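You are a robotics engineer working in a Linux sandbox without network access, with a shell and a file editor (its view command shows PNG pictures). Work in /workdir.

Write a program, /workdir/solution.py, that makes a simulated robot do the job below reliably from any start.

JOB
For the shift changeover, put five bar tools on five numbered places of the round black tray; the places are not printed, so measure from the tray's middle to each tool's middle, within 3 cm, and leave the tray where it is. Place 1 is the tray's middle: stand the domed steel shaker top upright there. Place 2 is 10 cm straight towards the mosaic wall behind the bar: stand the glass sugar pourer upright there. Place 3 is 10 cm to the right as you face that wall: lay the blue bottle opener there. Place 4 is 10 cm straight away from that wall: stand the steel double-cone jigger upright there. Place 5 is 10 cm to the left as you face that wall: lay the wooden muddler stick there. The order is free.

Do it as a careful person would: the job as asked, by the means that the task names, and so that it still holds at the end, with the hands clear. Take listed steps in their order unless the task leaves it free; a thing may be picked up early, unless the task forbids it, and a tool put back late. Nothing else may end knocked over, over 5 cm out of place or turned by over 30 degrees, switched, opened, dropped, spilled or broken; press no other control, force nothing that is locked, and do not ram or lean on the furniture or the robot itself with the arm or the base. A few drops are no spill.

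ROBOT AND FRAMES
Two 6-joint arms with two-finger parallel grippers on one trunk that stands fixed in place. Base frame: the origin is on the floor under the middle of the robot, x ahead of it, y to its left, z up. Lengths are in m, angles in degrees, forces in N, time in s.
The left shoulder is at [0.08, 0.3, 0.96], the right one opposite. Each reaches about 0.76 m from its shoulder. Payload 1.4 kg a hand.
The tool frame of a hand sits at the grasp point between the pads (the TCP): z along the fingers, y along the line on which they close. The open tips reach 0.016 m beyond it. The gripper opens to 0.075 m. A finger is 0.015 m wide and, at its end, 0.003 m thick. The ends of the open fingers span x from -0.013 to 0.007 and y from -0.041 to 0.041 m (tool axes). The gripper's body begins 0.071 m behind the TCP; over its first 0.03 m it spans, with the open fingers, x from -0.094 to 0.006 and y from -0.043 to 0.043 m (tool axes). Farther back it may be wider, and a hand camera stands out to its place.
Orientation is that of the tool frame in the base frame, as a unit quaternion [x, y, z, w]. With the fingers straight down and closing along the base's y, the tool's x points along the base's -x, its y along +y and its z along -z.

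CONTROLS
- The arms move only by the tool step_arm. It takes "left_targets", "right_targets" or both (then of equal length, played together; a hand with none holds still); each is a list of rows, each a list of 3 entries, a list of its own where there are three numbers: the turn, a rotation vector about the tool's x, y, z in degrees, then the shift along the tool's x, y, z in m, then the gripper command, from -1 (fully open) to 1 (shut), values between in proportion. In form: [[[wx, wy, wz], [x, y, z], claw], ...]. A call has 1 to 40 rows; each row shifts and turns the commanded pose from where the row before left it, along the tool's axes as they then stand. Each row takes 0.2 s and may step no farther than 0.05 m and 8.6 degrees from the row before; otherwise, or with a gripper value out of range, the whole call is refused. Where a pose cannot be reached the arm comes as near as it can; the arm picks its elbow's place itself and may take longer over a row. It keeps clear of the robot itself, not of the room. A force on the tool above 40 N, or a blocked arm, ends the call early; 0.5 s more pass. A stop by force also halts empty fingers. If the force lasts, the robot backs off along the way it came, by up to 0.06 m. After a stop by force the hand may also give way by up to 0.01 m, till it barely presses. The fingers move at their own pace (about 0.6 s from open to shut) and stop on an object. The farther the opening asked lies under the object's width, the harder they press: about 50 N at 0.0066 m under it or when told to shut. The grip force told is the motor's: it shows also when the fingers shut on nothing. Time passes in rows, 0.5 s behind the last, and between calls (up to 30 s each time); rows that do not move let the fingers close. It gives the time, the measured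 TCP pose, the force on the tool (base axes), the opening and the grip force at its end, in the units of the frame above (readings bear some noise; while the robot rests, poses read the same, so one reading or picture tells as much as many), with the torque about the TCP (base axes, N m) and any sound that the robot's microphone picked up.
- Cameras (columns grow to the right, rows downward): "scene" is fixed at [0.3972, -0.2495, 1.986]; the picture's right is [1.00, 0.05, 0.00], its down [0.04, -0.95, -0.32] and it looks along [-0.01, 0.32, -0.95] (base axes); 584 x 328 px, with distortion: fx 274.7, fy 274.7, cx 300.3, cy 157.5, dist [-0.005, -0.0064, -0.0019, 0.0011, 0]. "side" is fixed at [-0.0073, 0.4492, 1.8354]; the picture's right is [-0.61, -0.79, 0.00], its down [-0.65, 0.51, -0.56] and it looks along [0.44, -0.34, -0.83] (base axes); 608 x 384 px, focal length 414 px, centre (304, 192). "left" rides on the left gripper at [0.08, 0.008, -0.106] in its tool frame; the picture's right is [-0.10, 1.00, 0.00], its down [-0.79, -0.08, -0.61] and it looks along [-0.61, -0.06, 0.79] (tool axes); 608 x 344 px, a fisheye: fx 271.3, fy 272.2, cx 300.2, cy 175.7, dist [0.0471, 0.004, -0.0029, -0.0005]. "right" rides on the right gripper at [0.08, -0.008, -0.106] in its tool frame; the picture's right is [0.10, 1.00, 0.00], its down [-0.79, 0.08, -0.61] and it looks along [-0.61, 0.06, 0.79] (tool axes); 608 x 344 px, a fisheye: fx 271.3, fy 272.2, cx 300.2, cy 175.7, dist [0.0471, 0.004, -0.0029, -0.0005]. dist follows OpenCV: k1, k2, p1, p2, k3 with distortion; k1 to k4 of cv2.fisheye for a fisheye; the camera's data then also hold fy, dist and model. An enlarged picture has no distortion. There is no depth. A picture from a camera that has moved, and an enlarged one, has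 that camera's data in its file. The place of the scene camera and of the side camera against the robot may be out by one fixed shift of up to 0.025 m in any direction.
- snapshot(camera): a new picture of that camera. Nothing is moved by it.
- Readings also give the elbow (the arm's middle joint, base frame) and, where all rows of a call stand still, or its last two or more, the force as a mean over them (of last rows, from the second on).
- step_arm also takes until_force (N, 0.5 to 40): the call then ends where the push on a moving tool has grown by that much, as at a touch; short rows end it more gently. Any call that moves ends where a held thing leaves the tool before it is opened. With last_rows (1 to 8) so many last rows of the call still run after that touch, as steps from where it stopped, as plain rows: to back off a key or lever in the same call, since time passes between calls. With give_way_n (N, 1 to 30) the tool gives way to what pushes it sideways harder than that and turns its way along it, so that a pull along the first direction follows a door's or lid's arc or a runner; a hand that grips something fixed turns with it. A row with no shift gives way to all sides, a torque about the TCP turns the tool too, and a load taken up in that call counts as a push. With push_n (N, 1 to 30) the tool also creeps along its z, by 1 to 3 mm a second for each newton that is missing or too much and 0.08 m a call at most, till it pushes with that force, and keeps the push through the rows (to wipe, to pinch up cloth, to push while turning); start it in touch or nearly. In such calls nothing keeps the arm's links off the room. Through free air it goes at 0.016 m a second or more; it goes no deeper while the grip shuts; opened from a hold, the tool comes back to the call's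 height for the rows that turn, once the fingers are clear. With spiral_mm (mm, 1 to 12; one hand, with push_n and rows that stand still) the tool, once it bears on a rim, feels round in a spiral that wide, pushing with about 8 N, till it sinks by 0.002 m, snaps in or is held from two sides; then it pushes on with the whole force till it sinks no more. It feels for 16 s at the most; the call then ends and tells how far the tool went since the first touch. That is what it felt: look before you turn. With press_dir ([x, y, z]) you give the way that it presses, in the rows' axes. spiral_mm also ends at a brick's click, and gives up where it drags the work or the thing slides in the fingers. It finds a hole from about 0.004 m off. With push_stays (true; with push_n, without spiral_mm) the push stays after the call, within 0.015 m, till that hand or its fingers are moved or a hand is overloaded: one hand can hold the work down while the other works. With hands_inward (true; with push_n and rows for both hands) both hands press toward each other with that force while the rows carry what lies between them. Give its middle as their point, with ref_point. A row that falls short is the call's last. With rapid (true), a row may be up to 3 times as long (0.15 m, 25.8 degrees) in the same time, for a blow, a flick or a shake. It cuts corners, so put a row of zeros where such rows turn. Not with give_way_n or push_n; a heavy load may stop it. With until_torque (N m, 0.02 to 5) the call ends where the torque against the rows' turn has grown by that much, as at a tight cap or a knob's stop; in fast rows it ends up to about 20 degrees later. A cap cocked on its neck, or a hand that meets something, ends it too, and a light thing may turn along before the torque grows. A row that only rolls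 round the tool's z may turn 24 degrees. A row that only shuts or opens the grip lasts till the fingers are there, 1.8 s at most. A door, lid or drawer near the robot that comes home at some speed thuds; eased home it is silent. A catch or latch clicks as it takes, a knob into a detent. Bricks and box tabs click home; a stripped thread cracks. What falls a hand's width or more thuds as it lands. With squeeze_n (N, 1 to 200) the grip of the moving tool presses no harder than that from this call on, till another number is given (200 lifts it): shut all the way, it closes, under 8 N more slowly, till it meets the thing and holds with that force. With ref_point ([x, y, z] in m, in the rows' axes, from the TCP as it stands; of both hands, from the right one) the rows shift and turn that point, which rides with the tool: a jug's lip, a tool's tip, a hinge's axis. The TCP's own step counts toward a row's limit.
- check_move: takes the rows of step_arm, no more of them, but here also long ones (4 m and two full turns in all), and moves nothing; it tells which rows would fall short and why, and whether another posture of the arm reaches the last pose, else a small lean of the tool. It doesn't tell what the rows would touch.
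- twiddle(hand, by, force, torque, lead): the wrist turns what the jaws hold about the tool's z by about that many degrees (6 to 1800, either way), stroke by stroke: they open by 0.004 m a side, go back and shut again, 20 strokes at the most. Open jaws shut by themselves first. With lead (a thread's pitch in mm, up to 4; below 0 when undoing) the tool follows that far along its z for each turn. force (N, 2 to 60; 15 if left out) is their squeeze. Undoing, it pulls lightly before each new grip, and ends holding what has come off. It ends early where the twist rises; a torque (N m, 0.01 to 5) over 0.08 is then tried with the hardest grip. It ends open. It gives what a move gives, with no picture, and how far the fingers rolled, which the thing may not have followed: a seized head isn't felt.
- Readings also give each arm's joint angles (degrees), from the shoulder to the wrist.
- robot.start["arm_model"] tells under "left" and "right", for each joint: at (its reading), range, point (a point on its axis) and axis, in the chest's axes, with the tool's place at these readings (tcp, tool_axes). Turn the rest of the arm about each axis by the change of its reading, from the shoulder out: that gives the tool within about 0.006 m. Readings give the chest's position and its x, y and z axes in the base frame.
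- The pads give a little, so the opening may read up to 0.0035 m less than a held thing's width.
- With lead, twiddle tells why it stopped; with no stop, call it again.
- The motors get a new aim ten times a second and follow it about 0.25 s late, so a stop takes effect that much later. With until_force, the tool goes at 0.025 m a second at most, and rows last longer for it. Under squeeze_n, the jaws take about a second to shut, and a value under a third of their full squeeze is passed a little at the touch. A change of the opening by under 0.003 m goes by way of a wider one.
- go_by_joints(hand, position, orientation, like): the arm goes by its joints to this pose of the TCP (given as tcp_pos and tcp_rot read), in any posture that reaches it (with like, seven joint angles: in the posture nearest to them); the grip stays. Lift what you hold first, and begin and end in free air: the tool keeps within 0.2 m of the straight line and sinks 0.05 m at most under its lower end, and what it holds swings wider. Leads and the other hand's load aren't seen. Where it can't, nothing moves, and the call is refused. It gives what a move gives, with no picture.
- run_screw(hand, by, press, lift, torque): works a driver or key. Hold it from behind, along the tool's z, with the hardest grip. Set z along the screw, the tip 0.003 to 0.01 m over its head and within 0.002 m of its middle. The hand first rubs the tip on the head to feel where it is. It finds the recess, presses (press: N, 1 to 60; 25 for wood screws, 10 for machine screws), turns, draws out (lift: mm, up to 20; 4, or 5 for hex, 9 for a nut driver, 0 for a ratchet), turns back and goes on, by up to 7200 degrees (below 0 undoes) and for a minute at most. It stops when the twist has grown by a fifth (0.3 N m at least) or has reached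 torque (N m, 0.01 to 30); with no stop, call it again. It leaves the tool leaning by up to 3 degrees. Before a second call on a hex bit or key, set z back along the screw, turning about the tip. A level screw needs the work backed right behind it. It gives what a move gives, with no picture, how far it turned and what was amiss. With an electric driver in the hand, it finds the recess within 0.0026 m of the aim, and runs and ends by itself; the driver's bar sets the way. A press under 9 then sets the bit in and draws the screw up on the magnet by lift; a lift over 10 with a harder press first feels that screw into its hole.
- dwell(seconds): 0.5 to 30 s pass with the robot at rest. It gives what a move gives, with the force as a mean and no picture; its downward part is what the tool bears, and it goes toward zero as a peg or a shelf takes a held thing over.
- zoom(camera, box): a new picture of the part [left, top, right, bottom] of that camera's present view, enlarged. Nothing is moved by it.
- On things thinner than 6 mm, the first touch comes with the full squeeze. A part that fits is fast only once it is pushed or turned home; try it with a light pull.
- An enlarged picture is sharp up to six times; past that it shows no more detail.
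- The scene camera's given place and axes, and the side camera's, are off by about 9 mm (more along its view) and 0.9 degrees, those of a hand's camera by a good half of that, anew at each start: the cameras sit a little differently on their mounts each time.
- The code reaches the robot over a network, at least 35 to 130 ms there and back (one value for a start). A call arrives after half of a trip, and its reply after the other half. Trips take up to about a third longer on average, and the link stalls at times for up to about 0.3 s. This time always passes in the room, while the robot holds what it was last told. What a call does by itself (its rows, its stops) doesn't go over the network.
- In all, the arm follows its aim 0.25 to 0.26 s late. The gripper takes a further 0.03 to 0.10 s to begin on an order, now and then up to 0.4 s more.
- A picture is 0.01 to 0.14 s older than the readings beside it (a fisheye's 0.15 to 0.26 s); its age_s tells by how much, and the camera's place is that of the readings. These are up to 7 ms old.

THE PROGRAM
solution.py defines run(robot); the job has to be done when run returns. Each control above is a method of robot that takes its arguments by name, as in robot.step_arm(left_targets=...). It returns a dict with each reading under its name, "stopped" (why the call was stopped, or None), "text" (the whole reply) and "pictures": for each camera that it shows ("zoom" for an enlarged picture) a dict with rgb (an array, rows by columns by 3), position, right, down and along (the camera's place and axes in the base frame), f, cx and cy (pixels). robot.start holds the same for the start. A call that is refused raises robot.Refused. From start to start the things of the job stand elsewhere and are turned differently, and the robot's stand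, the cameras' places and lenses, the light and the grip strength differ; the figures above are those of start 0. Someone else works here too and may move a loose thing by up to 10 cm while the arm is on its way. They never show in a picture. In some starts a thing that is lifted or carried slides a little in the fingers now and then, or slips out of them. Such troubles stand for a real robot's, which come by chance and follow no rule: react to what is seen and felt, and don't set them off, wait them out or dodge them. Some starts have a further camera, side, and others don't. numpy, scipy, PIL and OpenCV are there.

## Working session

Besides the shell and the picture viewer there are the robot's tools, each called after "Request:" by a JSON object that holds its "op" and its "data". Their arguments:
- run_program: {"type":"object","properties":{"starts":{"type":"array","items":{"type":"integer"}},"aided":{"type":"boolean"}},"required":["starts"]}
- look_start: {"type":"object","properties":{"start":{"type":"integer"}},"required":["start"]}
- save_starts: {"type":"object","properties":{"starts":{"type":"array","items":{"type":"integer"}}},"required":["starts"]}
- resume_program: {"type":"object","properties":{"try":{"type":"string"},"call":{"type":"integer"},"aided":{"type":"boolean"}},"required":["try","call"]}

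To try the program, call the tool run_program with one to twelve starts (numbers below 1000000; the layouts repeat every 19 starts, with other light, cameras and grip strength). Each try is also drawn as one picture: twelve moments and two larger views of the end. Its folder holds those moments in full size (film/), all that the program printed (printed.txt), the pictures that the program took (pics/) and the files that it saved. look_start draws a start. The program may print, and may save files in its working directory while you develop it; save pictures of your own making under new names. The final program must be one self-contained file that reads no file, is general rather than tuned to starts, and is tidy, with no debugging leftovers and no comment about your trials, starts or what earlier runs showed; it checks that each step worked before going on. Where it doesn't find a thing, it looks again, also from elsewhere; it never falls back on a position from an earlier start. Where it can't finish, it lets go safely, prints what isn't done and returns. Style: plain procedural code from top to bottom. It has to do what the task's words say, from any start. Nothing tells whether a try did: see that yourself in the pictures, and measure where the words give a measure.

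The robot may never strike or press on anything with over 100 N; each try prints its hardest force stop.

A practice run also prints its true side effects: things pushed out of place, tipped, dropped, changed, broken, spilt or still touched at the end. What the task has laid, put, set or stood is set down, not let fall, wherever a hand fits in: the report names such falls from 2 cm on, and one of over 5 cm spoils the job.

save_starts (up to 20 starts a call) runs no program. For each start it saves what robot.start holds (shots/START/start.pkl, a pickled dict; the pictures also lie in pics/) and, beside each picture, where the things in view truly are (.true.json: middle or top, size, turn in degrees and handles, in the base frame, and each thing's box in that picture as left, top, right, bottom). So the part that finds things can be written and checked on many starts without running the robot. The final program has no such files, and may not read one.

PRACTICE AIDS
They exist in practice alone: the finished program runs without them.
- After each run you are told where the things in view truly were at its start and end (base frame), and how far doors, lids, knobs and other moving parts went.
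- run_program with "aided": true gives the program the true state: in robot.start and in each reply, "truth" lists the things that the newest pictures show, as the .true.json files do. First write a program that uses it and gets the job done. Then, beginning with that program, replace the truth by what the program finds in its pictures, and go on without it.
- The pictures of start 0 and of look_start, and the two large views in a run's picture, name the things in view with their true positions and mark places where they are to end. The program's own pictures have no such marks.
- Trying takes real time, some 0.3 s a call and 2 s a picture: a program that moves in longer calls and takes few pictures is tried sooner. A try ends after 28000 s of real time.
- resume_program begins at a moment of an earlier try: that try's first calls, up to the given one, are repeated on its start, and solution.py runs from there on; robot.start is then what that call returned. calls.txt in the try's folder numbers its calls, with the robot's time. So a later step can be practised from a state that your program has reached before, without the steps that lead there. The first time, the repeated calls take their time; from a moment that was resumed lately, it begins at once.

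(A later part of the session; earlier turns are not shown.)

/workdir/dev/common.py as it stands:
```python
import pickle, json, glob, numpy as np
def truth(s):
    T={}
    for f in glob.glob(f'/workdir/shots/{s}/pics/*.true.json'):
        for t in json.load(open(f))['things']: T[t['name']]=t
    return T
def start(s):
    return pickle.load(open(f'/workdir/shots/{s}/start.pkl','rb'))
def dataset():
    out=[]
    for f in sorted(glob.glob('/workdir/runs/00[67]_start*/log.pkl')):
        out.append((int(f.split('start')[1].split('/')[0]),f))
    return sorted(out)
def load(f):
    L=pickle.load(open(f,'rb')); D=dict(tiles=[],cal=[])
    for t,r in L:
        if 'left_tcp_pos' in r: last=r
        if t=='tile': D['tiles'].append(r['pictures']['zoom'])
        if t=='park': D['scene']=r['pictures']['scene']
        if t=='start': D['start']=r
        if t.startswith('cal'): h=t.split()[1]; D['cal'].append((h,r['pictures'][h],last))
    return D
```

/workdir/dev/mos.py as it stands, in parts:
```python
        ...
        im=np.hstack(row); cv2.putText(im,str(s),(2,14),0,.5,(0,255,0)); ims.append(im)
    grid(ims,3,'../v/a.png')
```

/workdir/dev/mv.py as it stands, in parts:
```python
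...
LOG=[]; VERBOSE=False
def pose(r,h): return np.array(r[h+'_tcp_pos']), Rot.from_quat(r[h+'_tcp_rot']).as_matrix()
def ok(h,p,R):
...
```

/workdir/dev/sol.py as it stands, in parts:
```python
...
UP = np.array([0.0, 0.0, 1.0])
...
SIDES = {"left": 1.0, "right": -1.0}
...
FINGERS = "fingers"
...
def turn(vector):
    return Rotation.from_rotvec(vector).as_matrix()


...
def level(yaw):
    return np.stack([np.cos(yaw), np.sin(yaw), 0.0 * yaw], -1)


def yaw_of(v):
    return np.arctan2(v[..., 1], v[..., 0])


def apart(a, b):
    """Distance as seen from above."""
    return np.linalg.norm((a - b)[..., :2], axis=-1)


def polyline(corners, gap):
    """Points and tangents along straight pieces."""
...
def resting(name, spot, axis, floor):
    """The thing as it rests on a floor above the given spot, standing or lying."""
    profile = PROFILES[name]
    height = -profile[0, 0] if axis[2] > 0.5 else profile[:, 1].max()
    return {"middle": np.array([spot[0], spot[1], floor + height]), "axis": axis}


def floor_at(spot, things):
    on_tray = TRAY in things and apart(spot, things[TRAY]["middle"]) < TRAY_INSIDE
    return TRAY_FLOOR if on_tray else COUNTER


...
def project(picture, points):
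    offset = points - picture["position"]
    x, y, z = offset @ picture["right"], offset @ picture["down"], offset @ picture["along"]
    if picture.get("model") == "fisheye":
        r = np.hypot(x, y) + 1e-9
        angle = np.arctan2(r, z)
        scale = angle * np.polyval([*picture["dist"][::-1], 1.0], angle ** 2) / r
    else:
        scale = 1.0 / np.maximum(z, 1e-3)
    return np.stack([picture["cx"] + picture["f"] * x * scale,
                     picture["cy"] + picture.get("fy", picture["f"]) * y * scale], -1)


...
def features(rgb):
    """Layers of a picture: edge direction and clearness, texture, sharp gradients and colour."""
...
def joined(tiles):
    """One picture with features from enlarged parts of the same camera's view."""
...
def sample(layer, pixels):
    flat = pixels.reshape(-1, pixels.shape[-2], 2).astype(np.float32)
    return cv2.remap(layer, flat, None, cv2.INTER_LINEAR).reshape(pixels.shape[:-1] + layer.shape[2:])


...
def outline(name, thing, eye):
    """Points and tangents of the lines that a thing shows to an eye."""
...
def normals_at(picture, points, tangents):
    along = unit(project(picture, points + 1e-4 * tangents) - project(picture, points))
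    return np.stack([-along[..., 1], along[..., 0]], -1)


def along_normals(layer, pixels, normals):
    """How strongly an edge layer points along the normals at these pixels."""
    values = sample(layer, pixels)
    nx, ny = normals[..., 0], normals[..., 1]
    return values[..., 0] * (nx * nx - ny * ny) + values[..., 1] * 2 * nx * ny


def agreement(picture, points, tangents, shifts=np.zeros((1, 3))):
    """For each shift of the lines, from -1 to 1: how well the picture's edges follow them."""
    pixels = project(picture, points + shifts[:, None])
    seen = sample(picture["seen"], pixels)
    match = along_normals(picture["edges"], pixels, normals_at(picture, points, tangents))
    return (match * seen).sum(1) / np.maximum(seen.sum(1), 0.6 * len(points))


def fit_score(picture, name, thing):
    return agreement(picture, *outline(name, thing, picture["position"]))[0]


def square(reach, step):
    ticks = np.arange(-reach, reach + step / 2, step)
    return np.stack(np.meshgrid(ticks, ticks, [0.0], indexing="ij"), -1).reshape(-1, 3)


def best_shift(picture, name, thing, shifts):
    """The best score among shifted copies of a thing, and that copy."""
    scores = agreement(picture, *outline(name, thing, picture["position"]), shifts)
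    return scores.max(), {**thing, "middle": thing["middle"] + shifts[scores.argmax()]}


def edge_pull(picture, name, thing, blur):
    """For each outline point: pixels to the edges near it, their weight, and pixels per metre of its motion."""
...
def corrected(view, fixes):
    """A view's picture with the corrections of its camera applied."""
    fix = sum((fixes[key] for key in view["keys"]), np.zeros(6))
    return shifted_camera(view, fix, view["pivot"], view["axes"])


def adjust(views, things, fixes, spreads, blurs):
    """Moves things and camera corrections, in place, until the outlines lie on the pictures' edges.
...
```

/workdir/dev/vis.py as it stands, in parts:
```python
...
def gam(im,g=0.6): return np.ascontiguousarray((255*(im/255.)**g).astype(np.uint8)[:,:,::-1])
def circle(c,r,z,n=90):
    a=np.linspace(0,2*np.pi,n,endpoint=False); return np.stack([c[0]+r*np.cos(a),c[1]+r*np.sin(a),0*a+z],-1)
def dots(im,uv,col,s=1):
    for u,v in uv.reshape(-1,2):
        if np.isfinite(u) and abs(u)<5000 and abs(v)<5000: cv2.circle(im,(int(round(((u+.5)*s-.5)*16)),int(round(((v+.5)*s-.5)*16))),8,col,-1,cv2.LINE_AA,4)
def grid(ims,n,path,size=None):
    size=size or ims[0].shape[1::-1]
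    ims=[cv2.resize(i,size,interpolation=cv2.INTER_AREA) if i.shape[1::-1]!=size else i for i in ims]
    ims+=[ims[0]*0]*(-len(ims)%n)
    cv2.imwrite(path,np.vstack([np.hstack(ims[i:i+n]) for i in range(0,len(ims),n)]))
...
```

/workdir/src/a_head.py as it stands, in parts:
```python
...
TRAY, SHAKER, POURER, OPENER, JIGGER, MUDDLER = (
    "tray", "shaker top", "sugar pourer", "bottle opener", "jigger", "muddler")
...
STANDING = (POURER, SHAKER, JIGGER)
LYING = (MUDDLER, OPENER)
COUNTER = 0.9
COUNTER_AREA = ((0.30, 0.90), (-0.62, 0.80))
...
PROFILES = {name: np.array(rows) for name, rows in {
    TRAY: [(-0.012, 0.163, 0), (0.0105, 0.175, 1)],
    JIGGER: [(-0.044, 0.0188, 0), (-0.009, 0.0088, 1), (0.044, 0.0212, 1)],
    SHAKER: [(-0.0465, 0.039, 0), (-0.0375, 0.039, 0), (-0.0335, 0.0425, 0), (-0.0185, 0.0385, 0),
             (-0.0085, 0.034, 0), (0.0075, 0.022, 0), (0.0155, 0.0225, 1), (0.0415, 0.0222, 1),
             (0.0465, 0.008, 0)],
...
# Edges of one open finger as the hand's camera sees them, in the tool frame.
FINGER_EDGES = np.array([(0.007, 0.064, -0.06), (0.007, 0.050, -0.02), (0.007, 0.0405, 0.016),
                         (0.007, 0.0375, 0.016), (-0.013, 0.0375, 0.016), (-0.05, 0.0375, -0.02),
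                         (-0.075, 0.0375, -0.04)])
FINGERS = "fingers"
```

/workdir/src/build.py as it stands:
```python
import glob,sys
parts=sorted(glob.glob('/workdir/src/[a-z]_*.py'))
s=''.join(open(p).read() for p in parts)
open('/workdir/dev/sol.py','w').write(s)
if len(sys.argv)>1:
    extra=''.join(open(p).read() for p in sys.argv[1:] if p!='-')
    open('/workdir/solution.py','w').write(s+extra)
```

```bash
cd /workdir/dev; cat > tf.py <<'E'
from sol import *
from common import *; from vis import gam,dots,grid
import sol
def pose(r,h): return np.array(r[h+'_tcp_pos']), Rotation.from_quat(r[h+'_tcp_rot']).as_matrix()
def in_tool(pic,p,R):
    return {**pic,'position':R.T@(pic['position']-p),**{k:R.T@pic[k] for k in('right','down','along')}}
ims=[];res=[];acc=[]
for s,f in dataset():
    D=load(f)
    for h in SIDES:
        V=[(p,r) for hh,p,r in D['cal'] if hh==h]
        F=[features(p['rgb']) for p,r in V]
        pic=in_tool(V[0][0],*pose(V[0][1],h))
        pic.update({k:np.mean([x[k] for x in F],0) for k in F[0]},keys=[],pivot=np.zeros(3),axes=np.eye(3))
        sh=np.stack(np.meshgrid(*[np.arange(-0.018,0.019,0.0015)]*3),-1).reshape(-1,3)
        sc,t=best_shift(pic,FINGERS,dict(middle=np.zeros(3),axis=UP),sh)
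        th={FINGERS:t}
        adjust([pic],th,{},{FINGERS:np.array([.01,.01,.01,1e-6])},[3,2,1.5])
        t2=th[FINGERS]
        print(s,h,'%.2f'%sc,(t['middle']*1000).round(1),(t2['middle']*1000).round(1),'%.2f'%fit_score(pic,FINGERS,t2))
        pts,pull,w,g=edge_pull(pic,FINGERS,t2,3); res.append((pull,w))
        im=cv2.resize(gam(np.mean([p['rgb'] for p,r in V],0)),None,fx=2,fy=2,interpolation=cv2.INTER_CUBIC); dots(im,project(pic,pts),(0,255,0),2)
        ims.append(im[220:660,200:1020])
grid(ims[:6],2,'../v/a.png')
P=np.array([r[0] for r in res]);W=np.array([r[1] for r in res]); n=P.shape[1]//2
np.set_printoptions(linewidth=200,precision=1,suppress=True)
for sl in (slice(0,n),slice(n,None)):
    print(((P*W).sum(0)/W.sum(0))[sl][::2]); print(W.mean(0)[sl][::2])
E
python tf.py
```

```text
0 left 0.47 [-3.  -1.5 -6. ] [-2. -1. -7.] 0.47
0 right 0.43 [ 3. -3. -9.] [ 2.9 -2.6 -8.4] 0.44
2 left 0.41 [ -1.5  -1.5 -18. ] [ -1.4  -1.3 -17.2] 0.41
2 right 0.45 [-4.5  1.5 -4.5] [-4.3  2.2 -6.6] 0.48
4 left 0.43 [  4.5  -6.  -13.5] [  4.8  -5.8 -14.8] 0.43
4 right 0.36 [  1.5  -1.5 -13.5] [  0.7  -1.5 -12.1] 0.37
10 left 0.44 [ 0.  -4.5 -9. ] [ 0.5 -4.  -9.4] 0.45
10 right 0.44 [  3.   3. -18.] [  2.4   3.9 -17.2] 0.44
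11 left 0.36 [  7.5  -3.  -16.5] [  7.6  -2.3 -16. ] 0.36
11 right 0.33 [  1.5  -4.5 -18. ] [  1.2  -5.3 -15.9] 0.34
17 left 0.41 [  7.5  -3.  -18. ] [  8.1  -2.5 -20.6] 0.44
17 right 0.45 [ -1.5   3.  -12. ] [ -1.7   2.6 -11.5] 0.46
20 left 0.39 [ -4.5  -4.5 -12. ] [ -3.3  -4.  -14. ] 0.40
20 right 0.35 [ 12.    1.5 -18. ] [ 12.1   1.4 -18.5] 0.36
22 left 0.43 [ 3.  6. -9.] [  3.7   6.2 -10.2] 0.43
22 right 0.43 [-7.5  4.5 -7.5] [-6.6  3.7 -9.3] 0.46
24 left 0.40 [  9.   -1.5 -18. ] [  9.6  -1.5 -18.9] 0.40
24 right 0.39 [  1.5   0.  -13.5] [  2.1  -0.7 -15. ] 0.41
25 left 0.42 [  1.5  -6.  -16.5] [  2.   -6.5 -17.4] 0.45
25 right 0.45 [ -4.5   1.5 -18. ] [ -3.2   0.9 -20.5] 0.49
26 left 0.45 [  1.5  -3.  -13.5] [  1.9  -2.9 -14.6] 0.45
26 right 0.44 [  7.5   1.5 -13.5] [  6.9   2.  -11.2] 0.45
27 left 0.46 [  6.   3. -15.] [  6.5   2.8 -16.1] 0.46
27 right 0.49 [ -7.5   1.5 -10.5] [ -7.2   1.6 -10.2] 0.48
28 left 0.47 [  3.  -3. -12.] [  2.7  -2.7 -10.6] 0.48
28 right 0.41 [  0.   -3.  -16.5] [ -0.1  -2.6 -15.4] 0.42
31 left 0.46 [ 1.5  1.5 -7.5] [  2.4   1.7 -10.1] 0.46
31 right 0.44 [-1.5  0.  -9. ] [-1.6 -0.2 -7.8] 0.43
32 left 0.41 [  4.5  -3.  -18. ] [  4.6  -2.7 -17.2] 0.42
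32 right 0.44 [ 1.5  1.5 -7.5] [ 1.9  1.  -8.4] 0.45
33 left 0.45 [  3.   -4.5 -16.5] [  4.7  -4.3 -20.5] 0.48
33 right 0.39 [  6.    3.  -16.5] [  6.5   3.9 -16.4] 0.42
34 left 0.47 [ 1.5  0.  -7.5] [ 2.   0.4 -7.9] 0.47
34 right 0.40 [-1.5  6.  -7.5] [-0.8  5.9 -8.4] 0.41
35 left 0.37 [  9.    3.  -16.5] [ 11.2   3.1 -22.1] 0.43
35 right 0.41 [  1.5  -1.5 -18. ] [  3.1  -1.4 -20.9] 0.42Traceback (most recent call last):
  File "/workdir/dev/tf.py", line 25, in <module>
    P=np.array([r[0] for r in res]);W=np.array([r[1] for r in res]); n=P.shape[1]//2
ValueError: setting an array element with a sequence. The requested array has an inhomogeneous shape after 1 dimensions. The detected shape was (36,) + inhomogeneous part.
```

View /workdir/v/a.png

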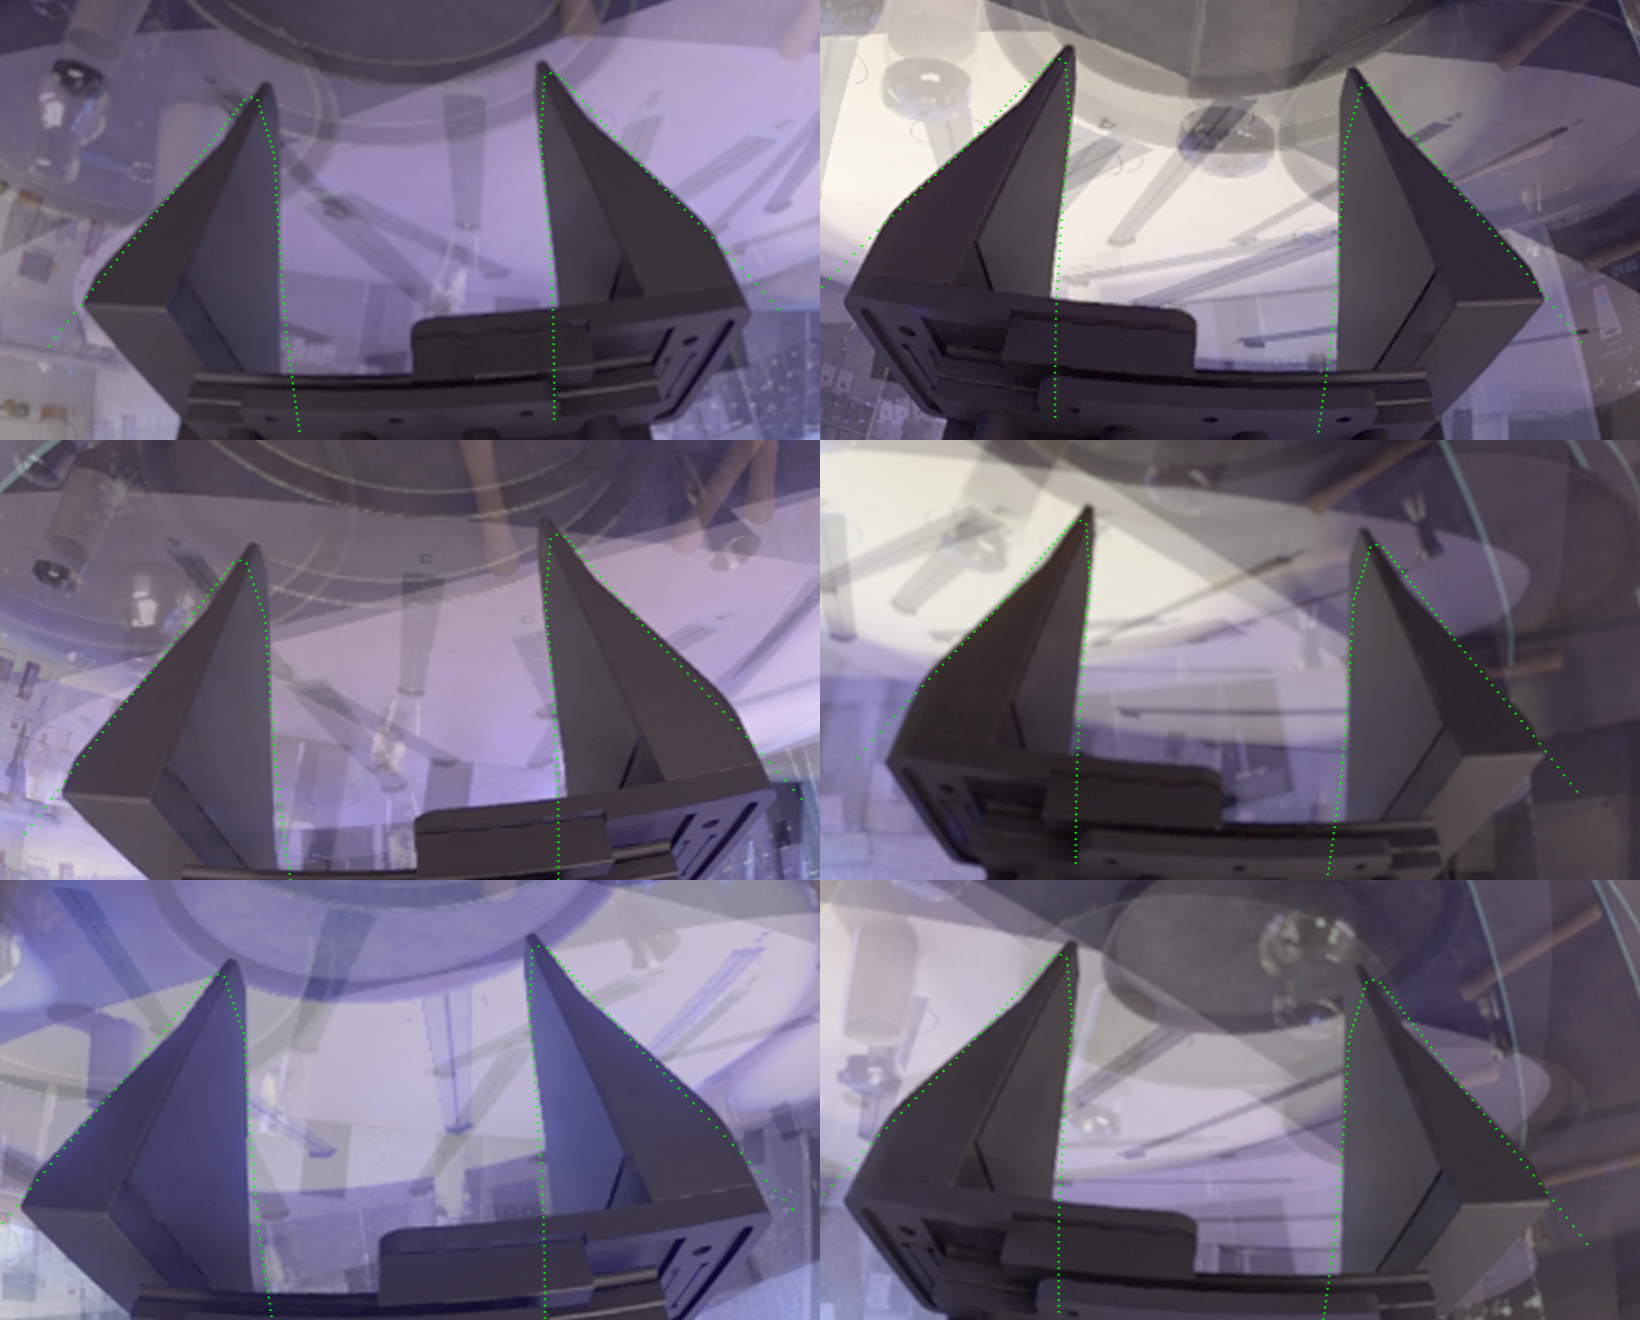

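```bash
cd /workdir/dev; cat > tf2.py <<'E'
from sol import *
from common import *; from vis import gam,dots,grid
import sol
from scipy.optimize import least_squares
np.set_printoptions(linewidth=200,precision=1,suppress=True)
def pose(r,h): return np.array(r[h+'_tcp_pos']), Rotation.from_quat(r[h+'_tcp_rot']).as_matrix()
def in_tool(pic,p,R):
    return {**pic,'position':R.T@(pic['position']-p),**{k:R.T@pic[k] for k in('right','down','along')}}
pics=[]
for s,f in dataset():
    D=load(f)
    for h in SIDES:
        V=[(p,r) for hh,p,r in D['cal'] if hh==h]
        F=[features(p['rgb']) for p,r in V]
        pic=in_tool(V[0][0],*pose(V[0][1],h))
        pic.update({k:np.mean([x[k] for x in F],0) for k in ('edges','sharp','seen')},keys=[],pivot=np.zeros(3),axes=np.eye(3),rgb=np.mean([p['rgb'] for p,r in V],0).astype(np.uint8))
        pics.append(pic)
p=pics[0]
def back(uv,ax,val):
    uv=(np.array(uv)+[200,220]+.5)/2-.5
    def f(x): q=np.insert(x,ax,val); return project(p,q)-uv
    return np.insert(least_squares(f,[0.0,0.0]).x,ax,val)*1000
for side,(outer,inner) in {-1:([(85,298),(130,243),(232,132),(257,88),(265,84)],[(272,100),(277,150),(281,370)]),1:([(745,305),(712,232),(583,112),(549,65),(541,62)],[(536,80),(540,150),(558,305)])}.items():
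    print([back(u,0,0.007) for u in outer]); print([back(u,1,side*.0375) for u in inner])
pickle.dump(pics,open('fingerpics.pkl','wb'))
E
python tf2.py
```

```text
[array([  7. , -58.9, -56.3]), array([  7. , -54. , -42.6]), array([  7. , -40.1,  -8.5]), array([  7. , -38. ,   9.9]), array([  7. , -36.1,  11.5])]
[array([ -2.1, -37.5,  17.4]), array([-14.1, -37.5,   9.9]), array([-49.4, -37.5, -39.6])]
[array([  7. ,  55.5, -65.2]), array([  7. ,  55.9, -49.3]), array([  7. ,  41.1, -11.2]), array([ 7. , 37.8,  9.6]), array([ 7. , 36.1, 11.3])]
[array([-5.4, 37.5, 22. ]), array([-22.6,  37.5,  11.3]), array([-46. ,  37.5, -26. ])]
```

```bash
cd /workdir/dev; cat > tf3.py <<'E'
from sol import *
from common import *; from vis import gam,dots,grid
import sol
np.set_printoptions(linewidth=200,precision=1,suppress=True)
pics=pickle.load(open('fingerpics.pkl','rb'))
E=np.array([(7,58,-56),(7,55,-44),(7,41.5,-10),(7,39.5,10),(4,37.5,16),(-4,37.5,16),(-17,37.5,8),(-30,37.5,-8),(-45,37.5,-28)])/1000
def fine(E):
    return [polyline(E*(1,s,1),0.002) for s in(1,-1)]
orig=sol.outline
def outl(name,thing,eye):
    L=fine(sol.FINGER_EDGES); return np.vstack([l[0] for l in L])+thing['middle'],np.vstack([l[1] for l in L])
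sol.outline=outl
sh=np.stack(np.meshgrid(*[np.arange(-0.018,0.019,0.002)]*3),-1).reshape(-1,3)
S=[]
sol.FINGER_EDGES=E
for p in pics: S.append(sol.best_shift(p,FINGERS,dict(middle=np.zeros(3),axis=UP),sh)[1]['middle'])
S=np.array(S); print(S.mean(0)*1000,S.std(0)*1000)
E0=E.copy(); K=len(E); N=len(pics)
for it,blur in enumerate([4]*5+[3]*5+[2]*8+[1.5]*6):
    sol.FINGER_EDGES=E
    B=[]
    for i in range(K-1):
        c=max(1,int(np.linalg.norm(E[i+1]-E[i])/0.002)); t=(np.arange(c)+.5)/c; b=np.zeros((c,K)); b[:,i]=1-t; b[:,i+1]=t; B.append(b)
    B=np.vstack(B); n=len(B)
    H=np.zeros((3*K+3*N,)*2); g=np.zeros(len(H))
    for j,p in enumerate(pics):
        pts,pull,w,G=sol.edge_pull(p,FINGERS,dict(middle=S[j],axis=UP),blur)
        J=np.zeros((2*n,len(H))); Gm=G.copy(); Gm[n:,1]*=-1
        J[:,:3*K]=(np.vstack([B,B])[:,:,None]*Gm[:,None,:]).reshape(2*n,-1); J[:,3*K+3*j:3*K+3*j+3]=G
        H+=J.T*w@J; g+=J.T*w@pull
    sig=np.tile([.001,.003,.003],(K,1)); sig[4:]=[.004,.0004,.004]
    pr=np.r_[sig.ravel(),np.full(3*N,.02)]**-2.*30; pr[3*K:]/=30; H+=np.diag(pr); g-=pr*np.r_[(E-E0).ravel(),S.ravel()]
    M=np.zeros((3,len(H))); M[:,3*K:]=np.tile(np.eye(3),N)/N; H+=M.T@M*1e11; g-=1e11*M.T@S.mean(0)
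    d=np.linalg.solve(H,g); E=E+d[:3*K].reshape(K,3); S=S+d[3*K:].reshape(N,3)
sol.FINGER_EDGES=E
print(E*1000); print(S.mean(0)*1000,S.std(0)*1000); print((S*1000).T)
print(np.array([sol.fit_score(p,FINGERS,dict(middle=s,axis=UP)) for p,s in zip(pics,S)])*100)
ims=[]
for p,s in list(zip(pics,S))[:36:7]:
    im=cv2.resize(gam(p['rgb']),None,fx=2,fy=2,interpolation=cv2.INTER_CUBIC); dots(im,project(p,outl(FINGERS,dict(middle=s),0)[0]),(0,255,0),2)
    ims.append(im[220:660,200:1020])
grid(ims[:4],2,'../v/a.png')
E
python tf3.py
```

```text
[ 3.2 -0.2 -5. ] [4.6 3.2 5.2]
[[  7.7  60.5 -55. ]
 [  7.5  56.4 -43.7]
 [  7.1  43.8 -12.3]
 [  7.2  39.8  10.8]
 [  7.3  37.6  15.2]
 [ -4.2  37.6  14.6]
 [-14.   37.6   5.2]
 [-25.7  37.8 -10.8]
 [-39.7  37.9 -31.4]]
[ 0. -0. -0.] [4.7 3.2 4.8]
[[ -4.4   0.5  -3.2  -6.5   3.7  -1.6  -1.6   0.1   4.5  -1.6   6.1  -4.4  -5.3   9.7   1.8  -9.3   7.6  -0.2  -0.1  -5.7   0.1   4.4   4.9  -9.6   0.9  -2.9   1.1  -4.6   2.6  -0.9   3.5   3.8
    0.2  -3.2   9.8  -0.1]
 [ -0.4  -2.5  -0.7   2.5  -5.1  -1.5  -3.6   4.1  -1.8  -5.1  -2.1   2.9  -3.3   1.6   6.8   3.8  -1.3  -0.5  -6.1   1.1  -2.4   2.2   3.2   1.9  -2.3  -2.4   2.1   0.1  -2.3   1.1  -4.    4.1
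    0.8   6.2   3.4  -1.2]
 [  6.3   5.8  -3.8   7.2  -3.9   2.1   3.8  -1.3  -0.9  -0.4  -6.5   3.7   0.   -3.2   2.7   5.5  -5.6   0.3  -4.4  -6.6  -1.3   3.5  -3.4   2.7   1.8   0.2   0.4   7.8  -4.1   6.4  -9.9  -0.1
    4.8   5.9 -10.4  -5.3]]
[82.7 83.6 76.7 79.9 81.5 74.5 76.8 78.7 67.9 71.5 81.5 76.  74.7 73.4 78.9 78.4 74.6 73.  78.9 80.9 80.6 82.2 82.8 83.1 79.7 76.1 81.2 77.8 77.  81.2 81.2 77.9 81.3 72.4 74.2 80.5]
```

View /workdir/v/a.png

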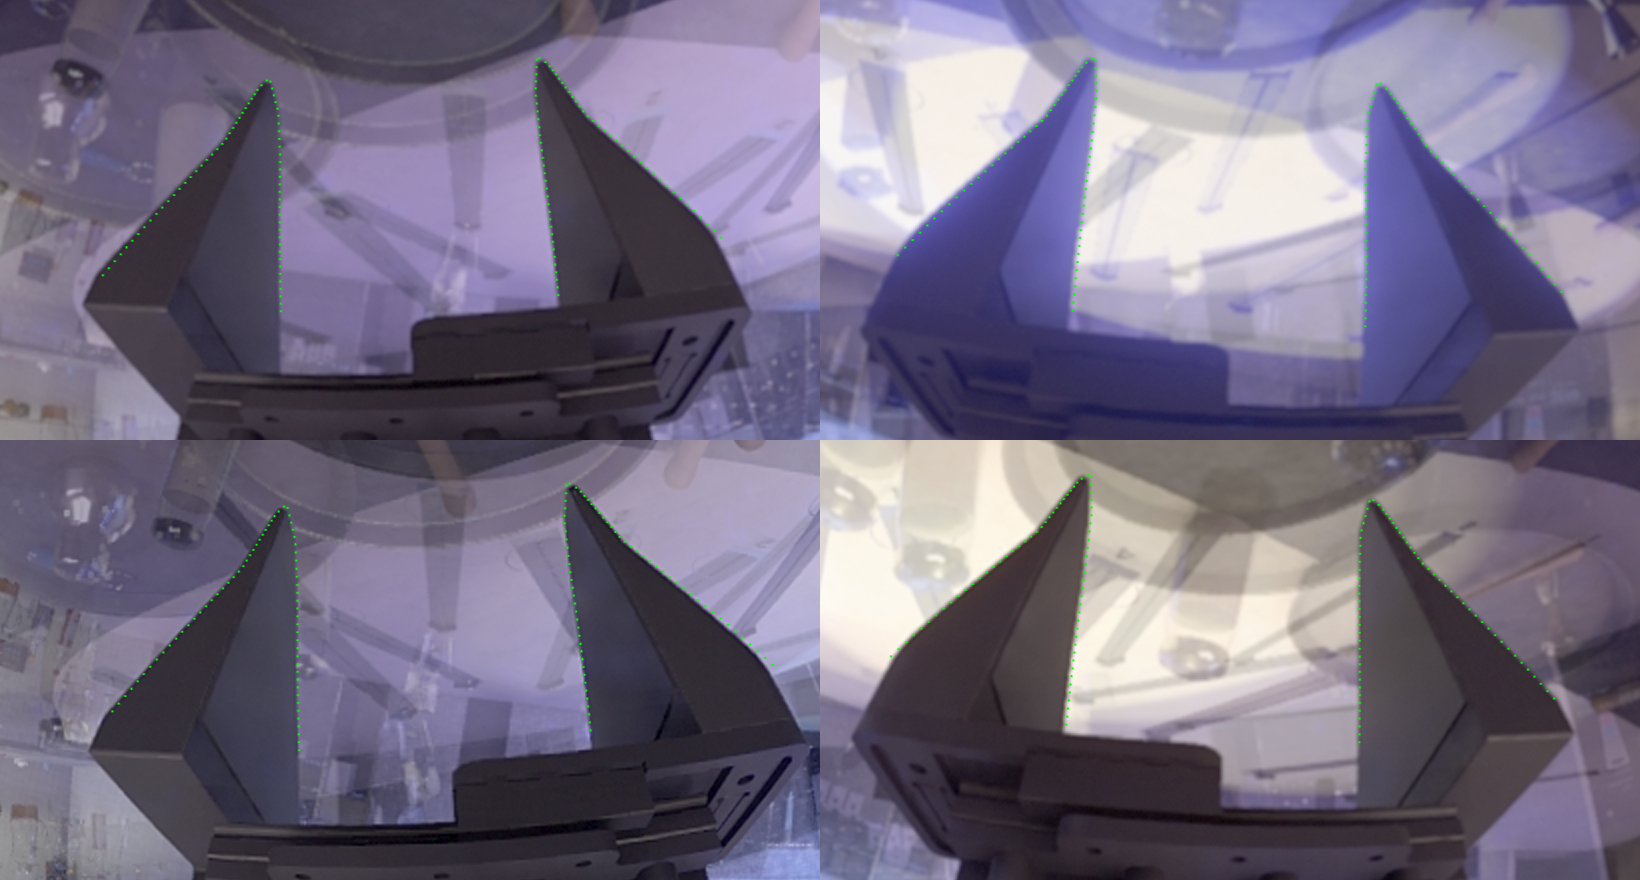

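```bash
cd /workdir/src; python - <<'E'
s=open('a_head.py').read()
i=s.index('FINGER_EDGES = '); j=s.index('FINGERS = ')
s=s[:i]+'''FINGER_EDGES = np.array([(7.7, 60.5, -55.0), (7.5, 56.4, -43.7), (7.1, 43.8, -12.3), (7.2, 39.8, 10.8),
                         (7.3, 37.6, 15.2), (-4.2, 37.6, 14.6), (-14.0, 37.6, 5.2), (-25.7, 37.8, -10.8),
                         (-39.7, 37.9, -31.4)]) / 1000
'''+s[j:]
open('a_head.py','w').write(s)
E
cat > c_find.py <<'E'


# ---------------------------------------------------------------- finding the things

def softened(picture, blur):
    return {**picture, "edges": cv2.GaussianBlur(picture["edges"], (0, 0), blur)}


def score_map(picture, name, area, step, things):
    """The outline score of a standing thing at each spot of an area, and those spots."""
    cell = square(12 * step, step)
    xs, ys = [np.arange(low + 12 * step, high + 12 * step, 25 * step) for low, high in area]
    scores, spots = [], []
    for x, y in itertools.product(xs, ys):
        thing = resting(name, (x, y), UP, floor_at(np.array([x, y, 0]), things))
        scores.append(agreement(picture, *outline(name, thing, picture["position"]), cell))
        spots.append(thing["middle"] + cell)
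    return [np.reshape(values, (len(xs), len(ys), 25, 25, -1)).swapaxes(1, 2).reshape(25 * len(xs), 25 * len(ys), -1)
            for values in (scores, spots)]


def peaks(scores, spots, count):
    scores, spots = scores.ravel().copy(), spots.reshape(-1, 3)
    for _ in range(count):
        best = spots[scores.argmax()]
        yield best
        scores[apart(spots, best) < 0.02] = -1


def find_tray(picture):
    scores, spots = score_map(softened(picture, 1.5), TRAY, COUNTER_AREA, 0.003, {})
    tray = {"middle": next(peaks(scores, spots, 1)), "axis": UP}
    return best_shift(picture, TRAY, tray, square(0.004, 0.001))


def rod_colour(picture, name):
    """From 0 to 1: how well each pixel has the colour of the rod."""
    red, green, blue = np.moveaxis(picture["colour"], -1, 0)
    if name == MUDDLER:
        margin = np.minimum(red - green - 0.15, red - blue - 0.3)
    else:
        margin = np.minimum(green - red - 0.08, blue - green)
    return np.clip(margin / 0.06, 0, 1) * picture["seen"]


def rod_candidates(picture, name, area, things):
    """Places and directions in which a bar of the rod's colour and size lies."""
    step = 0.003
    spots = np.stack(np.meshgrid(*[np.arange(*ends, step) for ends in area], [COUNTER + 0.016], indexing="ij"), -1)[:, :, 0]
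    colour = sample(rod_colour(picture, name), project(picture, spots))
    first, last = PROFILES[name][[0, -1], 0]
    offsets = square(0.12, step).reshape(81, 81, 3)
    yaws = np.radians(np.arange(0, 180, 6))
    responses = []
    for yaw in yaws:
        inside = abs(offsets @ level(yaw)) < (last - first) / 2
        across = abs(offsets @ level(yaw + np.pi / 2))
        bar, beside = inside & (across < 0.007), inside & (across > 0.016) & (across < 0.026)
        responses.append(cv2.filter2D(colour, -1, bar / bar.sum() - beside / beside.sum(), borderType=cv2.BORDER_CONSTANT))
    response, best_yaw = np.max(responses, 0), yaws[np.argmax(responses, 0)]
    for _ in range(3):
        at = np.unravel_index(response.argmax(), response.shape)
        yield response[at], spots[at], best_yaw[at]
        response[apart(spots, spots[at]) < 0.08] = -1


def find_rod(picture, name, area, things):
    """The best place for the muddler or the opener, with a score."""
    first, last = PROFILES[name][[0, -1], 0]
    found = []
    for colour, spot, yaw in rod_candidates(picture, name, area, things):
        for axis in level(yaw + np.radians([-6, -3, 0, 3, 6, 174, 177, 180, 183, 186])):
            thing = resting(name, spot - axis * (first + last) / 2, axis, floor_at(spot, things))
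            score, thing = best_shift(picture, name, thing, square(0.014, 0.002))
            found.append((0.6 * score + 0.4 * colour, thing))
    return max(found, key=lambda entry: entry[0])


def steel_cues(picture, name, thing):
    """What tells the steel things apart: their top ring, and the sparkle on it and inside it."""
    height, radius = PROFILES[name][PROFILES[name][:, 2] == 1][-1, :2]
    angles = np.linspace(0, 2 * np.pi, 96, endpoint=False)
    top = thing["middle"] + height * UP
    ring = top + radius * level(angles)
    inside = project(picture, top + radius * np.resize([0.2, 0.4, 0.6, 0.75], 96)[:, None] * level(angles))
    return (agreement(picture, ring, level(angles + np.pi / 2))[0],
            np.median(sample(picture["texture"], project(picture, ring))),
            sample(picture["texture"], inside).mean(), sample(picture["colour"], inside)[:, 1].mean())


def steel_score(picture, name, thing):
    ring, rim, sparkle, brightness = steel_cues(picture, name, thing)
    score = 0.6 * fit_score(picture, name, thing) + 0.4 * ring + 2 * min(rim, 0.12) - 0.3 * max(0, brightness - 4.5)
    return score - 2 * max(0, sparkle - 0.08) if name == JIGGER else score + 4 * min(sparkle - 0.1, 0)


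def gap_to(name, thing, spots):
    """Roughly how far spots lie from a thing, as seen from above."""
    if thing["axis"][2] > 0.5:
        return apart(spots, thing["middle"]) - PROFILES[name][:, 1].max()
    half = -PROFILES[name][0, 0]
    along = np.clip((spots - thing["middle"]) @ thing["axis"], -half, half)
    return apart(spots, thing["middle"] + along[..., None] * thing["axis"]) - PROFILES[name][:, 1].max()


def steel_candidates(picture, name, area, things):
    scores, spots = score_map(picture, name, area, 0.002, things)
    for other in set(things) - {TRAY, name}:
        scores[gap_to(other, things[other], spots) < 0.8 * PROFILES[name][0, 1]] = -1
    for middle in peaks(scores, spots, 10):
        yield best_shift(picture, name, {"middle": middle, "axis": UP}, square(0.002, 0.001))[1]


def find_steel(picture, name, area, things):
    """The best place for a standing thing that keeps clear of the things found so far, with a score."""
    return max(((steel_score(picture, name, thing), thing) for thing in steel_candidates(picture, name, area, things)),
               key=lambda entry: entry[0])


# ---------------------------------------------------------------- calibrating the cameras

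def in_frame(picture, origin, axes):
    """The picture with its camera given in another frame."""
    turned = {key: picture[key] @ axes for key in ("right", "down", "along")}
    return {**picture, **turned, "position": (picture["position"] - origin) @ axes}


def find_fingers(views):
    """How far the open fingers lie from where the hand's camera expects them, in tool axes."""
    still = in_frame(views[0], views[0]["pivot"], views[0]["axes"])
    still.update({key: np.mean([view[key] for view in views], 0) for key in ("edges", "sharp")}, keys=[])
    shifts = np.vstack([square(0.016, 0.002) + z * UP for z in np.arange(-0.016, 0.017, 0.002)])
    found = {FINGERS: best_shift(still, FINGERS, {"middle": np.zeros(3), "axis": UP}, shifts)[1]}
    adjust([still], found, {}, {FINGERS: np.array([0.01, 0.01, 0.01, 1e-6])}, (2, 1.5))
    return fit_score(still, FINGERS, found[FINGERS]), found[FINGERS]["middle"]


def without_hand(view, fingers):
    """The view with the hand itself and the rim of the lens marked as not seen."""
    camera = in_frame(view, view["pivot"], view["axes"])
    height, width = view["seen"].shape
    mask = cv2.circle(np.ones((height, width), np.uint8), (int(view["cx"]), int(view["cy"])), 300, 0, -1)
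    for side in (1, -1):
        corners = project(camera, FINGER_EDGES * (1, side, 1) + fingers)
        corners = np.vstack([corners, (view["cx"], corners[0, 1]), (view["cx"], height), (corners[0, 0] + side * 15, height)])
        cv2.fillPoly(mask, [corners.round().astype(np.int32)], 1)
    return {**view, "seen": view["seen"] * (1 - cv2.dilate(mask, np.ones((9, 9), np.uint8)))}


def rough_fixes(views, things, random):
    """A random search for the correction of each view of one hand that brings the outlines near the edges."""
    lines = [[np.vstack(part)[::2] for part in zip(*[outline(name, thing, view["position"]) for name, thing in things.items()])]
             for view in views]
    mean, covariance = np.zeros(9), np.diag(np.repeat([0.05, 0.005, 0.016], 3) ** 2)
    spread = np.sqrt(np.diag(covariance))
    for blur, count in zip([6] * 6 + [4] * 5 + [2.5] * 5 + [1.5] * 4, [2500] + [500] * 19):
        trials = random.multivariate_normal(mean, covariance, count)
        scores = -0.004 * ((trials / spread) ** 2).sum(1) / blur
        for view, (points, tangents) in zip(views, lines):
            local = (points - view["pivot"]) @ view["axes"] + (trials[:, 6:] @ view["axes"] - trials[:, 3:6])[:, None]
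            pixels = project(in_frame(view, view["pivot"], view["axes"]), local @ turn(trials[:, :3]))
            edges = cv2.GaussianBlur(view["edges"] * view["seen"][..., None], (0, 0), blur)
            scores += along_normals(edges, pixels, normals_at(view, points, tangents)).mean(1)
        best = trials[np.argsort(scores)[-50:]]
        mean, covariance = best.mean(0), 0.8 * np.cov(best.T) + 0.25 * covariance
    return [np.r_[mean[:3], mean[3:6] - mean[6:] @ view["axes"]] for view in views]


def calibrate(scene, hand_views, things, random):
    """Corrections of the scene camera and of both hands under which all pictures agree; moves the things along."""
    spreads = {"scene": np.repeat([0.015, 0.017], 3)}
    fixes = {"scene": np.zeros(6)}
    for hand, views in hand_views.items():
        spreads[hand], fixes[hand] = np.repeat([0.05, 0.006], 3), np.zeros(6)
        for index, (view, fix) in enumerate(zip(views, rough_fixes(views, things, random))):
            view["keys"] = [hand, (hand, index)]
            spreads[hand, index], fixes[hand, index] = np.repeat([0.006, 0.002], 3), fix
    for name in things:
        spreads[name] = np.array([0.1, 0.1, 1e-4, 0.2 if name in LYING else 1e-6])
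    adjust([scene, *itertools.chain(*hand_views.values())], things, fixes, spreads, (4, 3, 2, 1.5))
    return fixes
E
python build.py; cd ../dev; cat > tc.py <<'E'
from sol import *
from common import *; from vis import gam,dots,grid
import time,sys
np.set_printoptions(linewidth=200,precision=1,suppress=True)
TN={TRAY:'round tray'}
def pose(r,h): return np.array(r[h+'_tcp_pos']), Rotation.from_quat(r[h+'_tcp_rot']).as_matrix()
def overlay(v,things):
    im=gam(v['rgb']); im[v['seen']<.5]//=2
    for n,t in things.items(): dots(im,project(v,outline(n,t,v['position'])[0]),(0,255,0))
    return im
if __name__=='__main__':
  out={}
  for s,f in dataset()[int(sys.argv[1])::int(sys.argv[2])]:
    D=load(f); T=truth(s%19); t0=time.time()
    scene=joined(D['tiles']); scene.update(keys=['scene'],pivot=scene['position'],axes=np.eye(3))
    things={}; sc={}
    sc[TRAY],things[TRAY]=find_tray(scene)
    for n in LYING: sc[n],things[n]=find_rod(scene,n,COUNTER_AREA,things)
    for n in STANDING: sc[n],things[n]=find_steel(scene,n,COUNTER_AREA,things)
    t1=time.time(); raw=dict(things)
    HV={}; FG={}
    for h in SIDES:
        V=[dict(p,**features(p['rgb']),keys=[h],pivot=pose(r,h)[0],axes=pose(r,h)[1]) for hh,p,r in D['cal'] if hh==h]
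        FG[h]=find_fingers(V)[1]; HV[h]=[without_hand(v,FG[h]) for v in V]
    fixes=calibrate(scene,HV,things,np.random.default_rng(0))
    err={n:(things[n]['middle']-T[TN.get(n,n)]['centre'])[:2]*1000 for n in things}
    print(s,' '.join('%s %.2f %s'%(n[:4],sc[n],err[n].round().astype(int)) for n in things),'yaw',[int(np.degrees(yaw_of(things[n]['axis']))) for n in LYING],'tray',[int(100*fit_score(corrected(v,fixes),TRAY,things[TRAY])) for h in HV for v in HV[h]],'t %.0f %.0f'%(t1-t0,time.time()-t1),flush=True)
    out[s]=dict(things=things,fixes=fixes,fingers=FG,raw=raw)
    grid([overlay(corrected(v,fixes),things) for h in HV for v in HV[h]],3,f'../v/cal{s}.png')
  pickle.dump(out,open(f'cal{sys.argv[1]}.pkl','wb'))
E
export OMP_NUM_THREADS=1; python tc.py 0 2 > o0 2>&1 & python tc.py 1 2 > o1 2>&1; wait; cat o0 o1
```

```text
0 tray 0.98 [ 5 -2] mudd 0.95 [9 5] bott 0.79 [ 3 -7] suga 1.08 [ 7 -5] shak 0.79 [ 4 -4] jigg 0.65 [12  8] yaw [0, 0] tray [83, 89, 86, 82, 93, 91] t 19 8
4 tray 0.96 [ 3 -1] mudd 0.96 [4 5] bott 0.82 [ 0 -5] suga 0.98 [ 7 -4] shak 0.77 [ 2 -3] jigg 0.72 [7 7] yaw [0, 0] tray [90, 76, 93, 79, 82, 84] t 17 8
11 tray 0.98 [ 3 -4] mudd 0.93 [2 3] bott 0.88 [  8 -11] suga 1.03 [12 -8] shak 0.87 [ 6 -8] jigg 0.91 [6 6] yaw [0, 1] tray [73, 86, 76, 78, 83, 87] t 19 7
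20 tray 0.96 [ 5 -2] mudd 0.95 [7 2] bott 0.77 [  8 -15] suga 1.04 [15 -7] shak 0.84 [ 7 -8] jigg 1.03 [5 0] yaw [0, 2] tray [80, 59, 50, 72, 89, 77] t 21 6
24 tray 0.91 [0 7] mudd 0.94 [-4 11] bott 0.81 [ 8 -5] suga 0.89 [11 -1] shak 0.83 [4 1] jigg 0.70 [-5 14] yaw [0, 4] tray [86, 86, 87, 68, 89, 65] t 20 8
26 tray 0.93 [ 2 -2] mudd 0.97 [5 3] bott 0.79 [-2 -8] suga 1.05 [ 5 -7] shak 0.84 [ 0 -5] jigg 0.97 [7 6] yaw [0, 1] tray [83, 92, 92, 76, 93, 89] t 23 10
28 tray 0.89 [5 2] mudd 0.94 [9 5] bott 0.86 [10 -5] suga 1.13 [10 -4] shak 0.88 [ 7 -4] jigg 0.89 [12  8] yaw [0, 0] tray [87, 71, 82, 73, 89, 84] t 24 7
32 tray 0.94 [ 2 -1] mudd 0.95 [6 4] bott 0.86 [ 3 -6] suga 1.04 [ 7 -5] shak 0.81 [ 2 -5] jigg 0.94 [9 7] yaw [0, 0] tray [82, 90, 88, 73, 91, 90] t 22 10
34 tray 0.95 [6 2] mudd 0.93 [6 3] bott 0.89 [2 0] suga 1.01 [4 1] shak 0.82 [3 2] jigg 0.88 [8 5] yaw [0, 0] tray [81, 88, 90, 58, 92, 89] t 22 10
2 tray 0.95 [ 3 -5] mudd 0.96 [ 5 -1] bott 0.76 [  4 -14] suga 0.96 [  9 -15] shak 0.81 [  5 -12] jigg 0.86 [10  2] yaw [0, 3] tray [86, 84, 84, 78, 84, 80] t 19 8
10 tray 0.96 [2 2] mudd 0.96 [0 5] bott 0.77 [ 9 -8] suga 0.91 [14 -5] shak 0.84 [ 8 -6] jigg 0.99 [1 7] yaw [0, 4] tray [74, 89, 80, 74, 90, 75] t 18 7
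17 tray 0.89 [ 2 -1] mudd 0.97 [5 3] bott 0.80 [ 2 -6] suga 0.83 [ 9 -6] shak 0.88 [ 1 -5] jigg 0.76 [9 7] yaw [0, -1] tray [85, 79, 81, 62, 84, 80] t 18 7
22 tray 0.93 [5 5] mudd 0.94 [3 8] bott 0.82 [6 0] suga 0.98 [9 2] shak 0.82 [5 3] jigg 0.70 [ 5 10] yaw [0, 0] tray [83, 83, 81, 78, 91, 88] t 20 7
25 tray 0.84 [2 2] mudd 0.94 [1 4] bott 0.80 [ 1 -3] suga 1.02 [ 6 -2] shak 0.83 [2 0] jigg 0.84 [2 4] yaw [0, 0] tray [80, 88, 82, 83, 92, 88] t 19 9
27 tray 0.98 [5 0] mudd 0.97 [6 3] bott 0.82 [ 3 -4] suga 1.05 [10 -5] shak 0.76 [ 4 -2] jigg 0.98 [8 5] yaw [0, 0] tray [78, 92, 83, 68, 93, 89] t 22 10
31 tray 0.95 [ 4 -1] mudd 0.96 [8 5] bott 0.81 [ 2 -6] suga 1.02 [ 5 -6] shak 0.83 [ 2 -5] jigg 0.77 [13  7] yaw [0, 0] tray [81, 89, 86, 80, 92, 89] t 25 9
33 tray 0.97 [0 2] mudd 0.95 [3 6] bott 0.84 [ 4 -5] suga 1.03 [ 7 -4] shak 0.71 [ 2 -2] jigg 0.91 [3 8] yaw [0, 1] tray [87, 87, 86, 80, 92, 90] t 24 9
35 tray 0.79 [-2  0] mudd 0.95 [-1  4] bott 0.75 [  1 -10] suga 0.99 [ 6 -6] shak 0.88 [ 2 -5] jigg 1.01 [1 7] yaw [0, 1] tray [78, 91, 89, 84, 92, 89] t 24 8
```

```bash
cd /workdir/dev; cat > tt.py <<'E'
from tc import *
C={**pickle.load(open('cal0.pkl','rb')),**pickle.load(open('cal1.pkl','rb'))}
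import sol
rs=np.arange(0.150,0.186,0.001); acc=[]; rows=[]
for s,f in dataset():
    D=load(f); T=truth(s%19)
    scene=joined(D['tiles']); scene.update(keys=['scene'],pivot=scene['position'],axes=np.eye(3))
    things={n:dict(middle=np.array(T[TN.get(n,n)]['centre']),axis=level(np.array(0.0)) if n in LYING else UP) for n in C[s]['things']}
    for n in things: things[n]['middle'][2]=C[s]['things'][n]['middle'][2]
    fixes={'scene':C[s]['fixes']['scene'].copy()}
    fixes['scene'][3:5]-=np.mean([C[s]['things'][n]['middle']-things[n]['middle'] for n in things],0)[:2]
    tr=things.pop(TRAY)
    adjust([scene],things,fixes,{'scene':np.repeat([0.015,0.017],3)},(6,4,3,2,1.5))
    v=corrected(scene,fixes); a=np.linspace(0,2*np.pi,200)
    pr=[]
    for r in rs:
        pts=tr['middle']*[1,1,0]+0.9235*UP+r*level(a); uv=project(v,pts)
        pr.append(np.median(along_normals(v['sharp'],uv,normals_at(v,pts,level(a+np.pi/2)))))
    pr=np.array(pr); acc.append(pr/pr.max())
    A,R=np.meshgrid(np.linspace(0,2*np.pi,720),np.arange(0.15,0.186,0.0005))
    rows.append(gam(sample(scene['colour'],project(v,tr['middle']*[1,1,0]+0.9235*UP+R[...,None]*level(A))).__rpow__(np.e)-12))
print(dict(zip((rs*1000).round().astype(int).tolist(),(np.mean(acc,0)*100).astype(int).tolist())))
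grid(rows,2,'../v/a.png')
E
python tt.py
```

```text
{150: 1, 151: 2, 152: 5, 153: 7, 154: 9, 155: 12, 156: 16, 157: 26, 158: 19, 159: 16, 160: 6, 161: 2, 162: 1, 163: 1, 164: 1, 165: 2, 166: 5, 167: 12, 168: 27, 169: 49, 170: 67, 171: 57, 172: 31, 173: 30, 174: 65, 175: 93, 176: 45, 177: 10, 178: 2, 179: 0, 180: 0, 181: 0, 182: 0, 183: 0, 184: 0, 185: 0}/workdir/dev/vis.py:16: RuntimeWarning: invalid value encountered in power
  def gam(im,g=0.6): return np.ascontiguousarray((255*(im/255.)**g).astype(np.uint8)[:,:,::-1])
/workdir/dev/vis.py:16: RuntimeWarning: invalid value encountered in cast
  def gam(im,g=0.6): return np.ascontiguousarray((255*(im/255.)**g).astype(np.uint8)[:,:,::-1])
```

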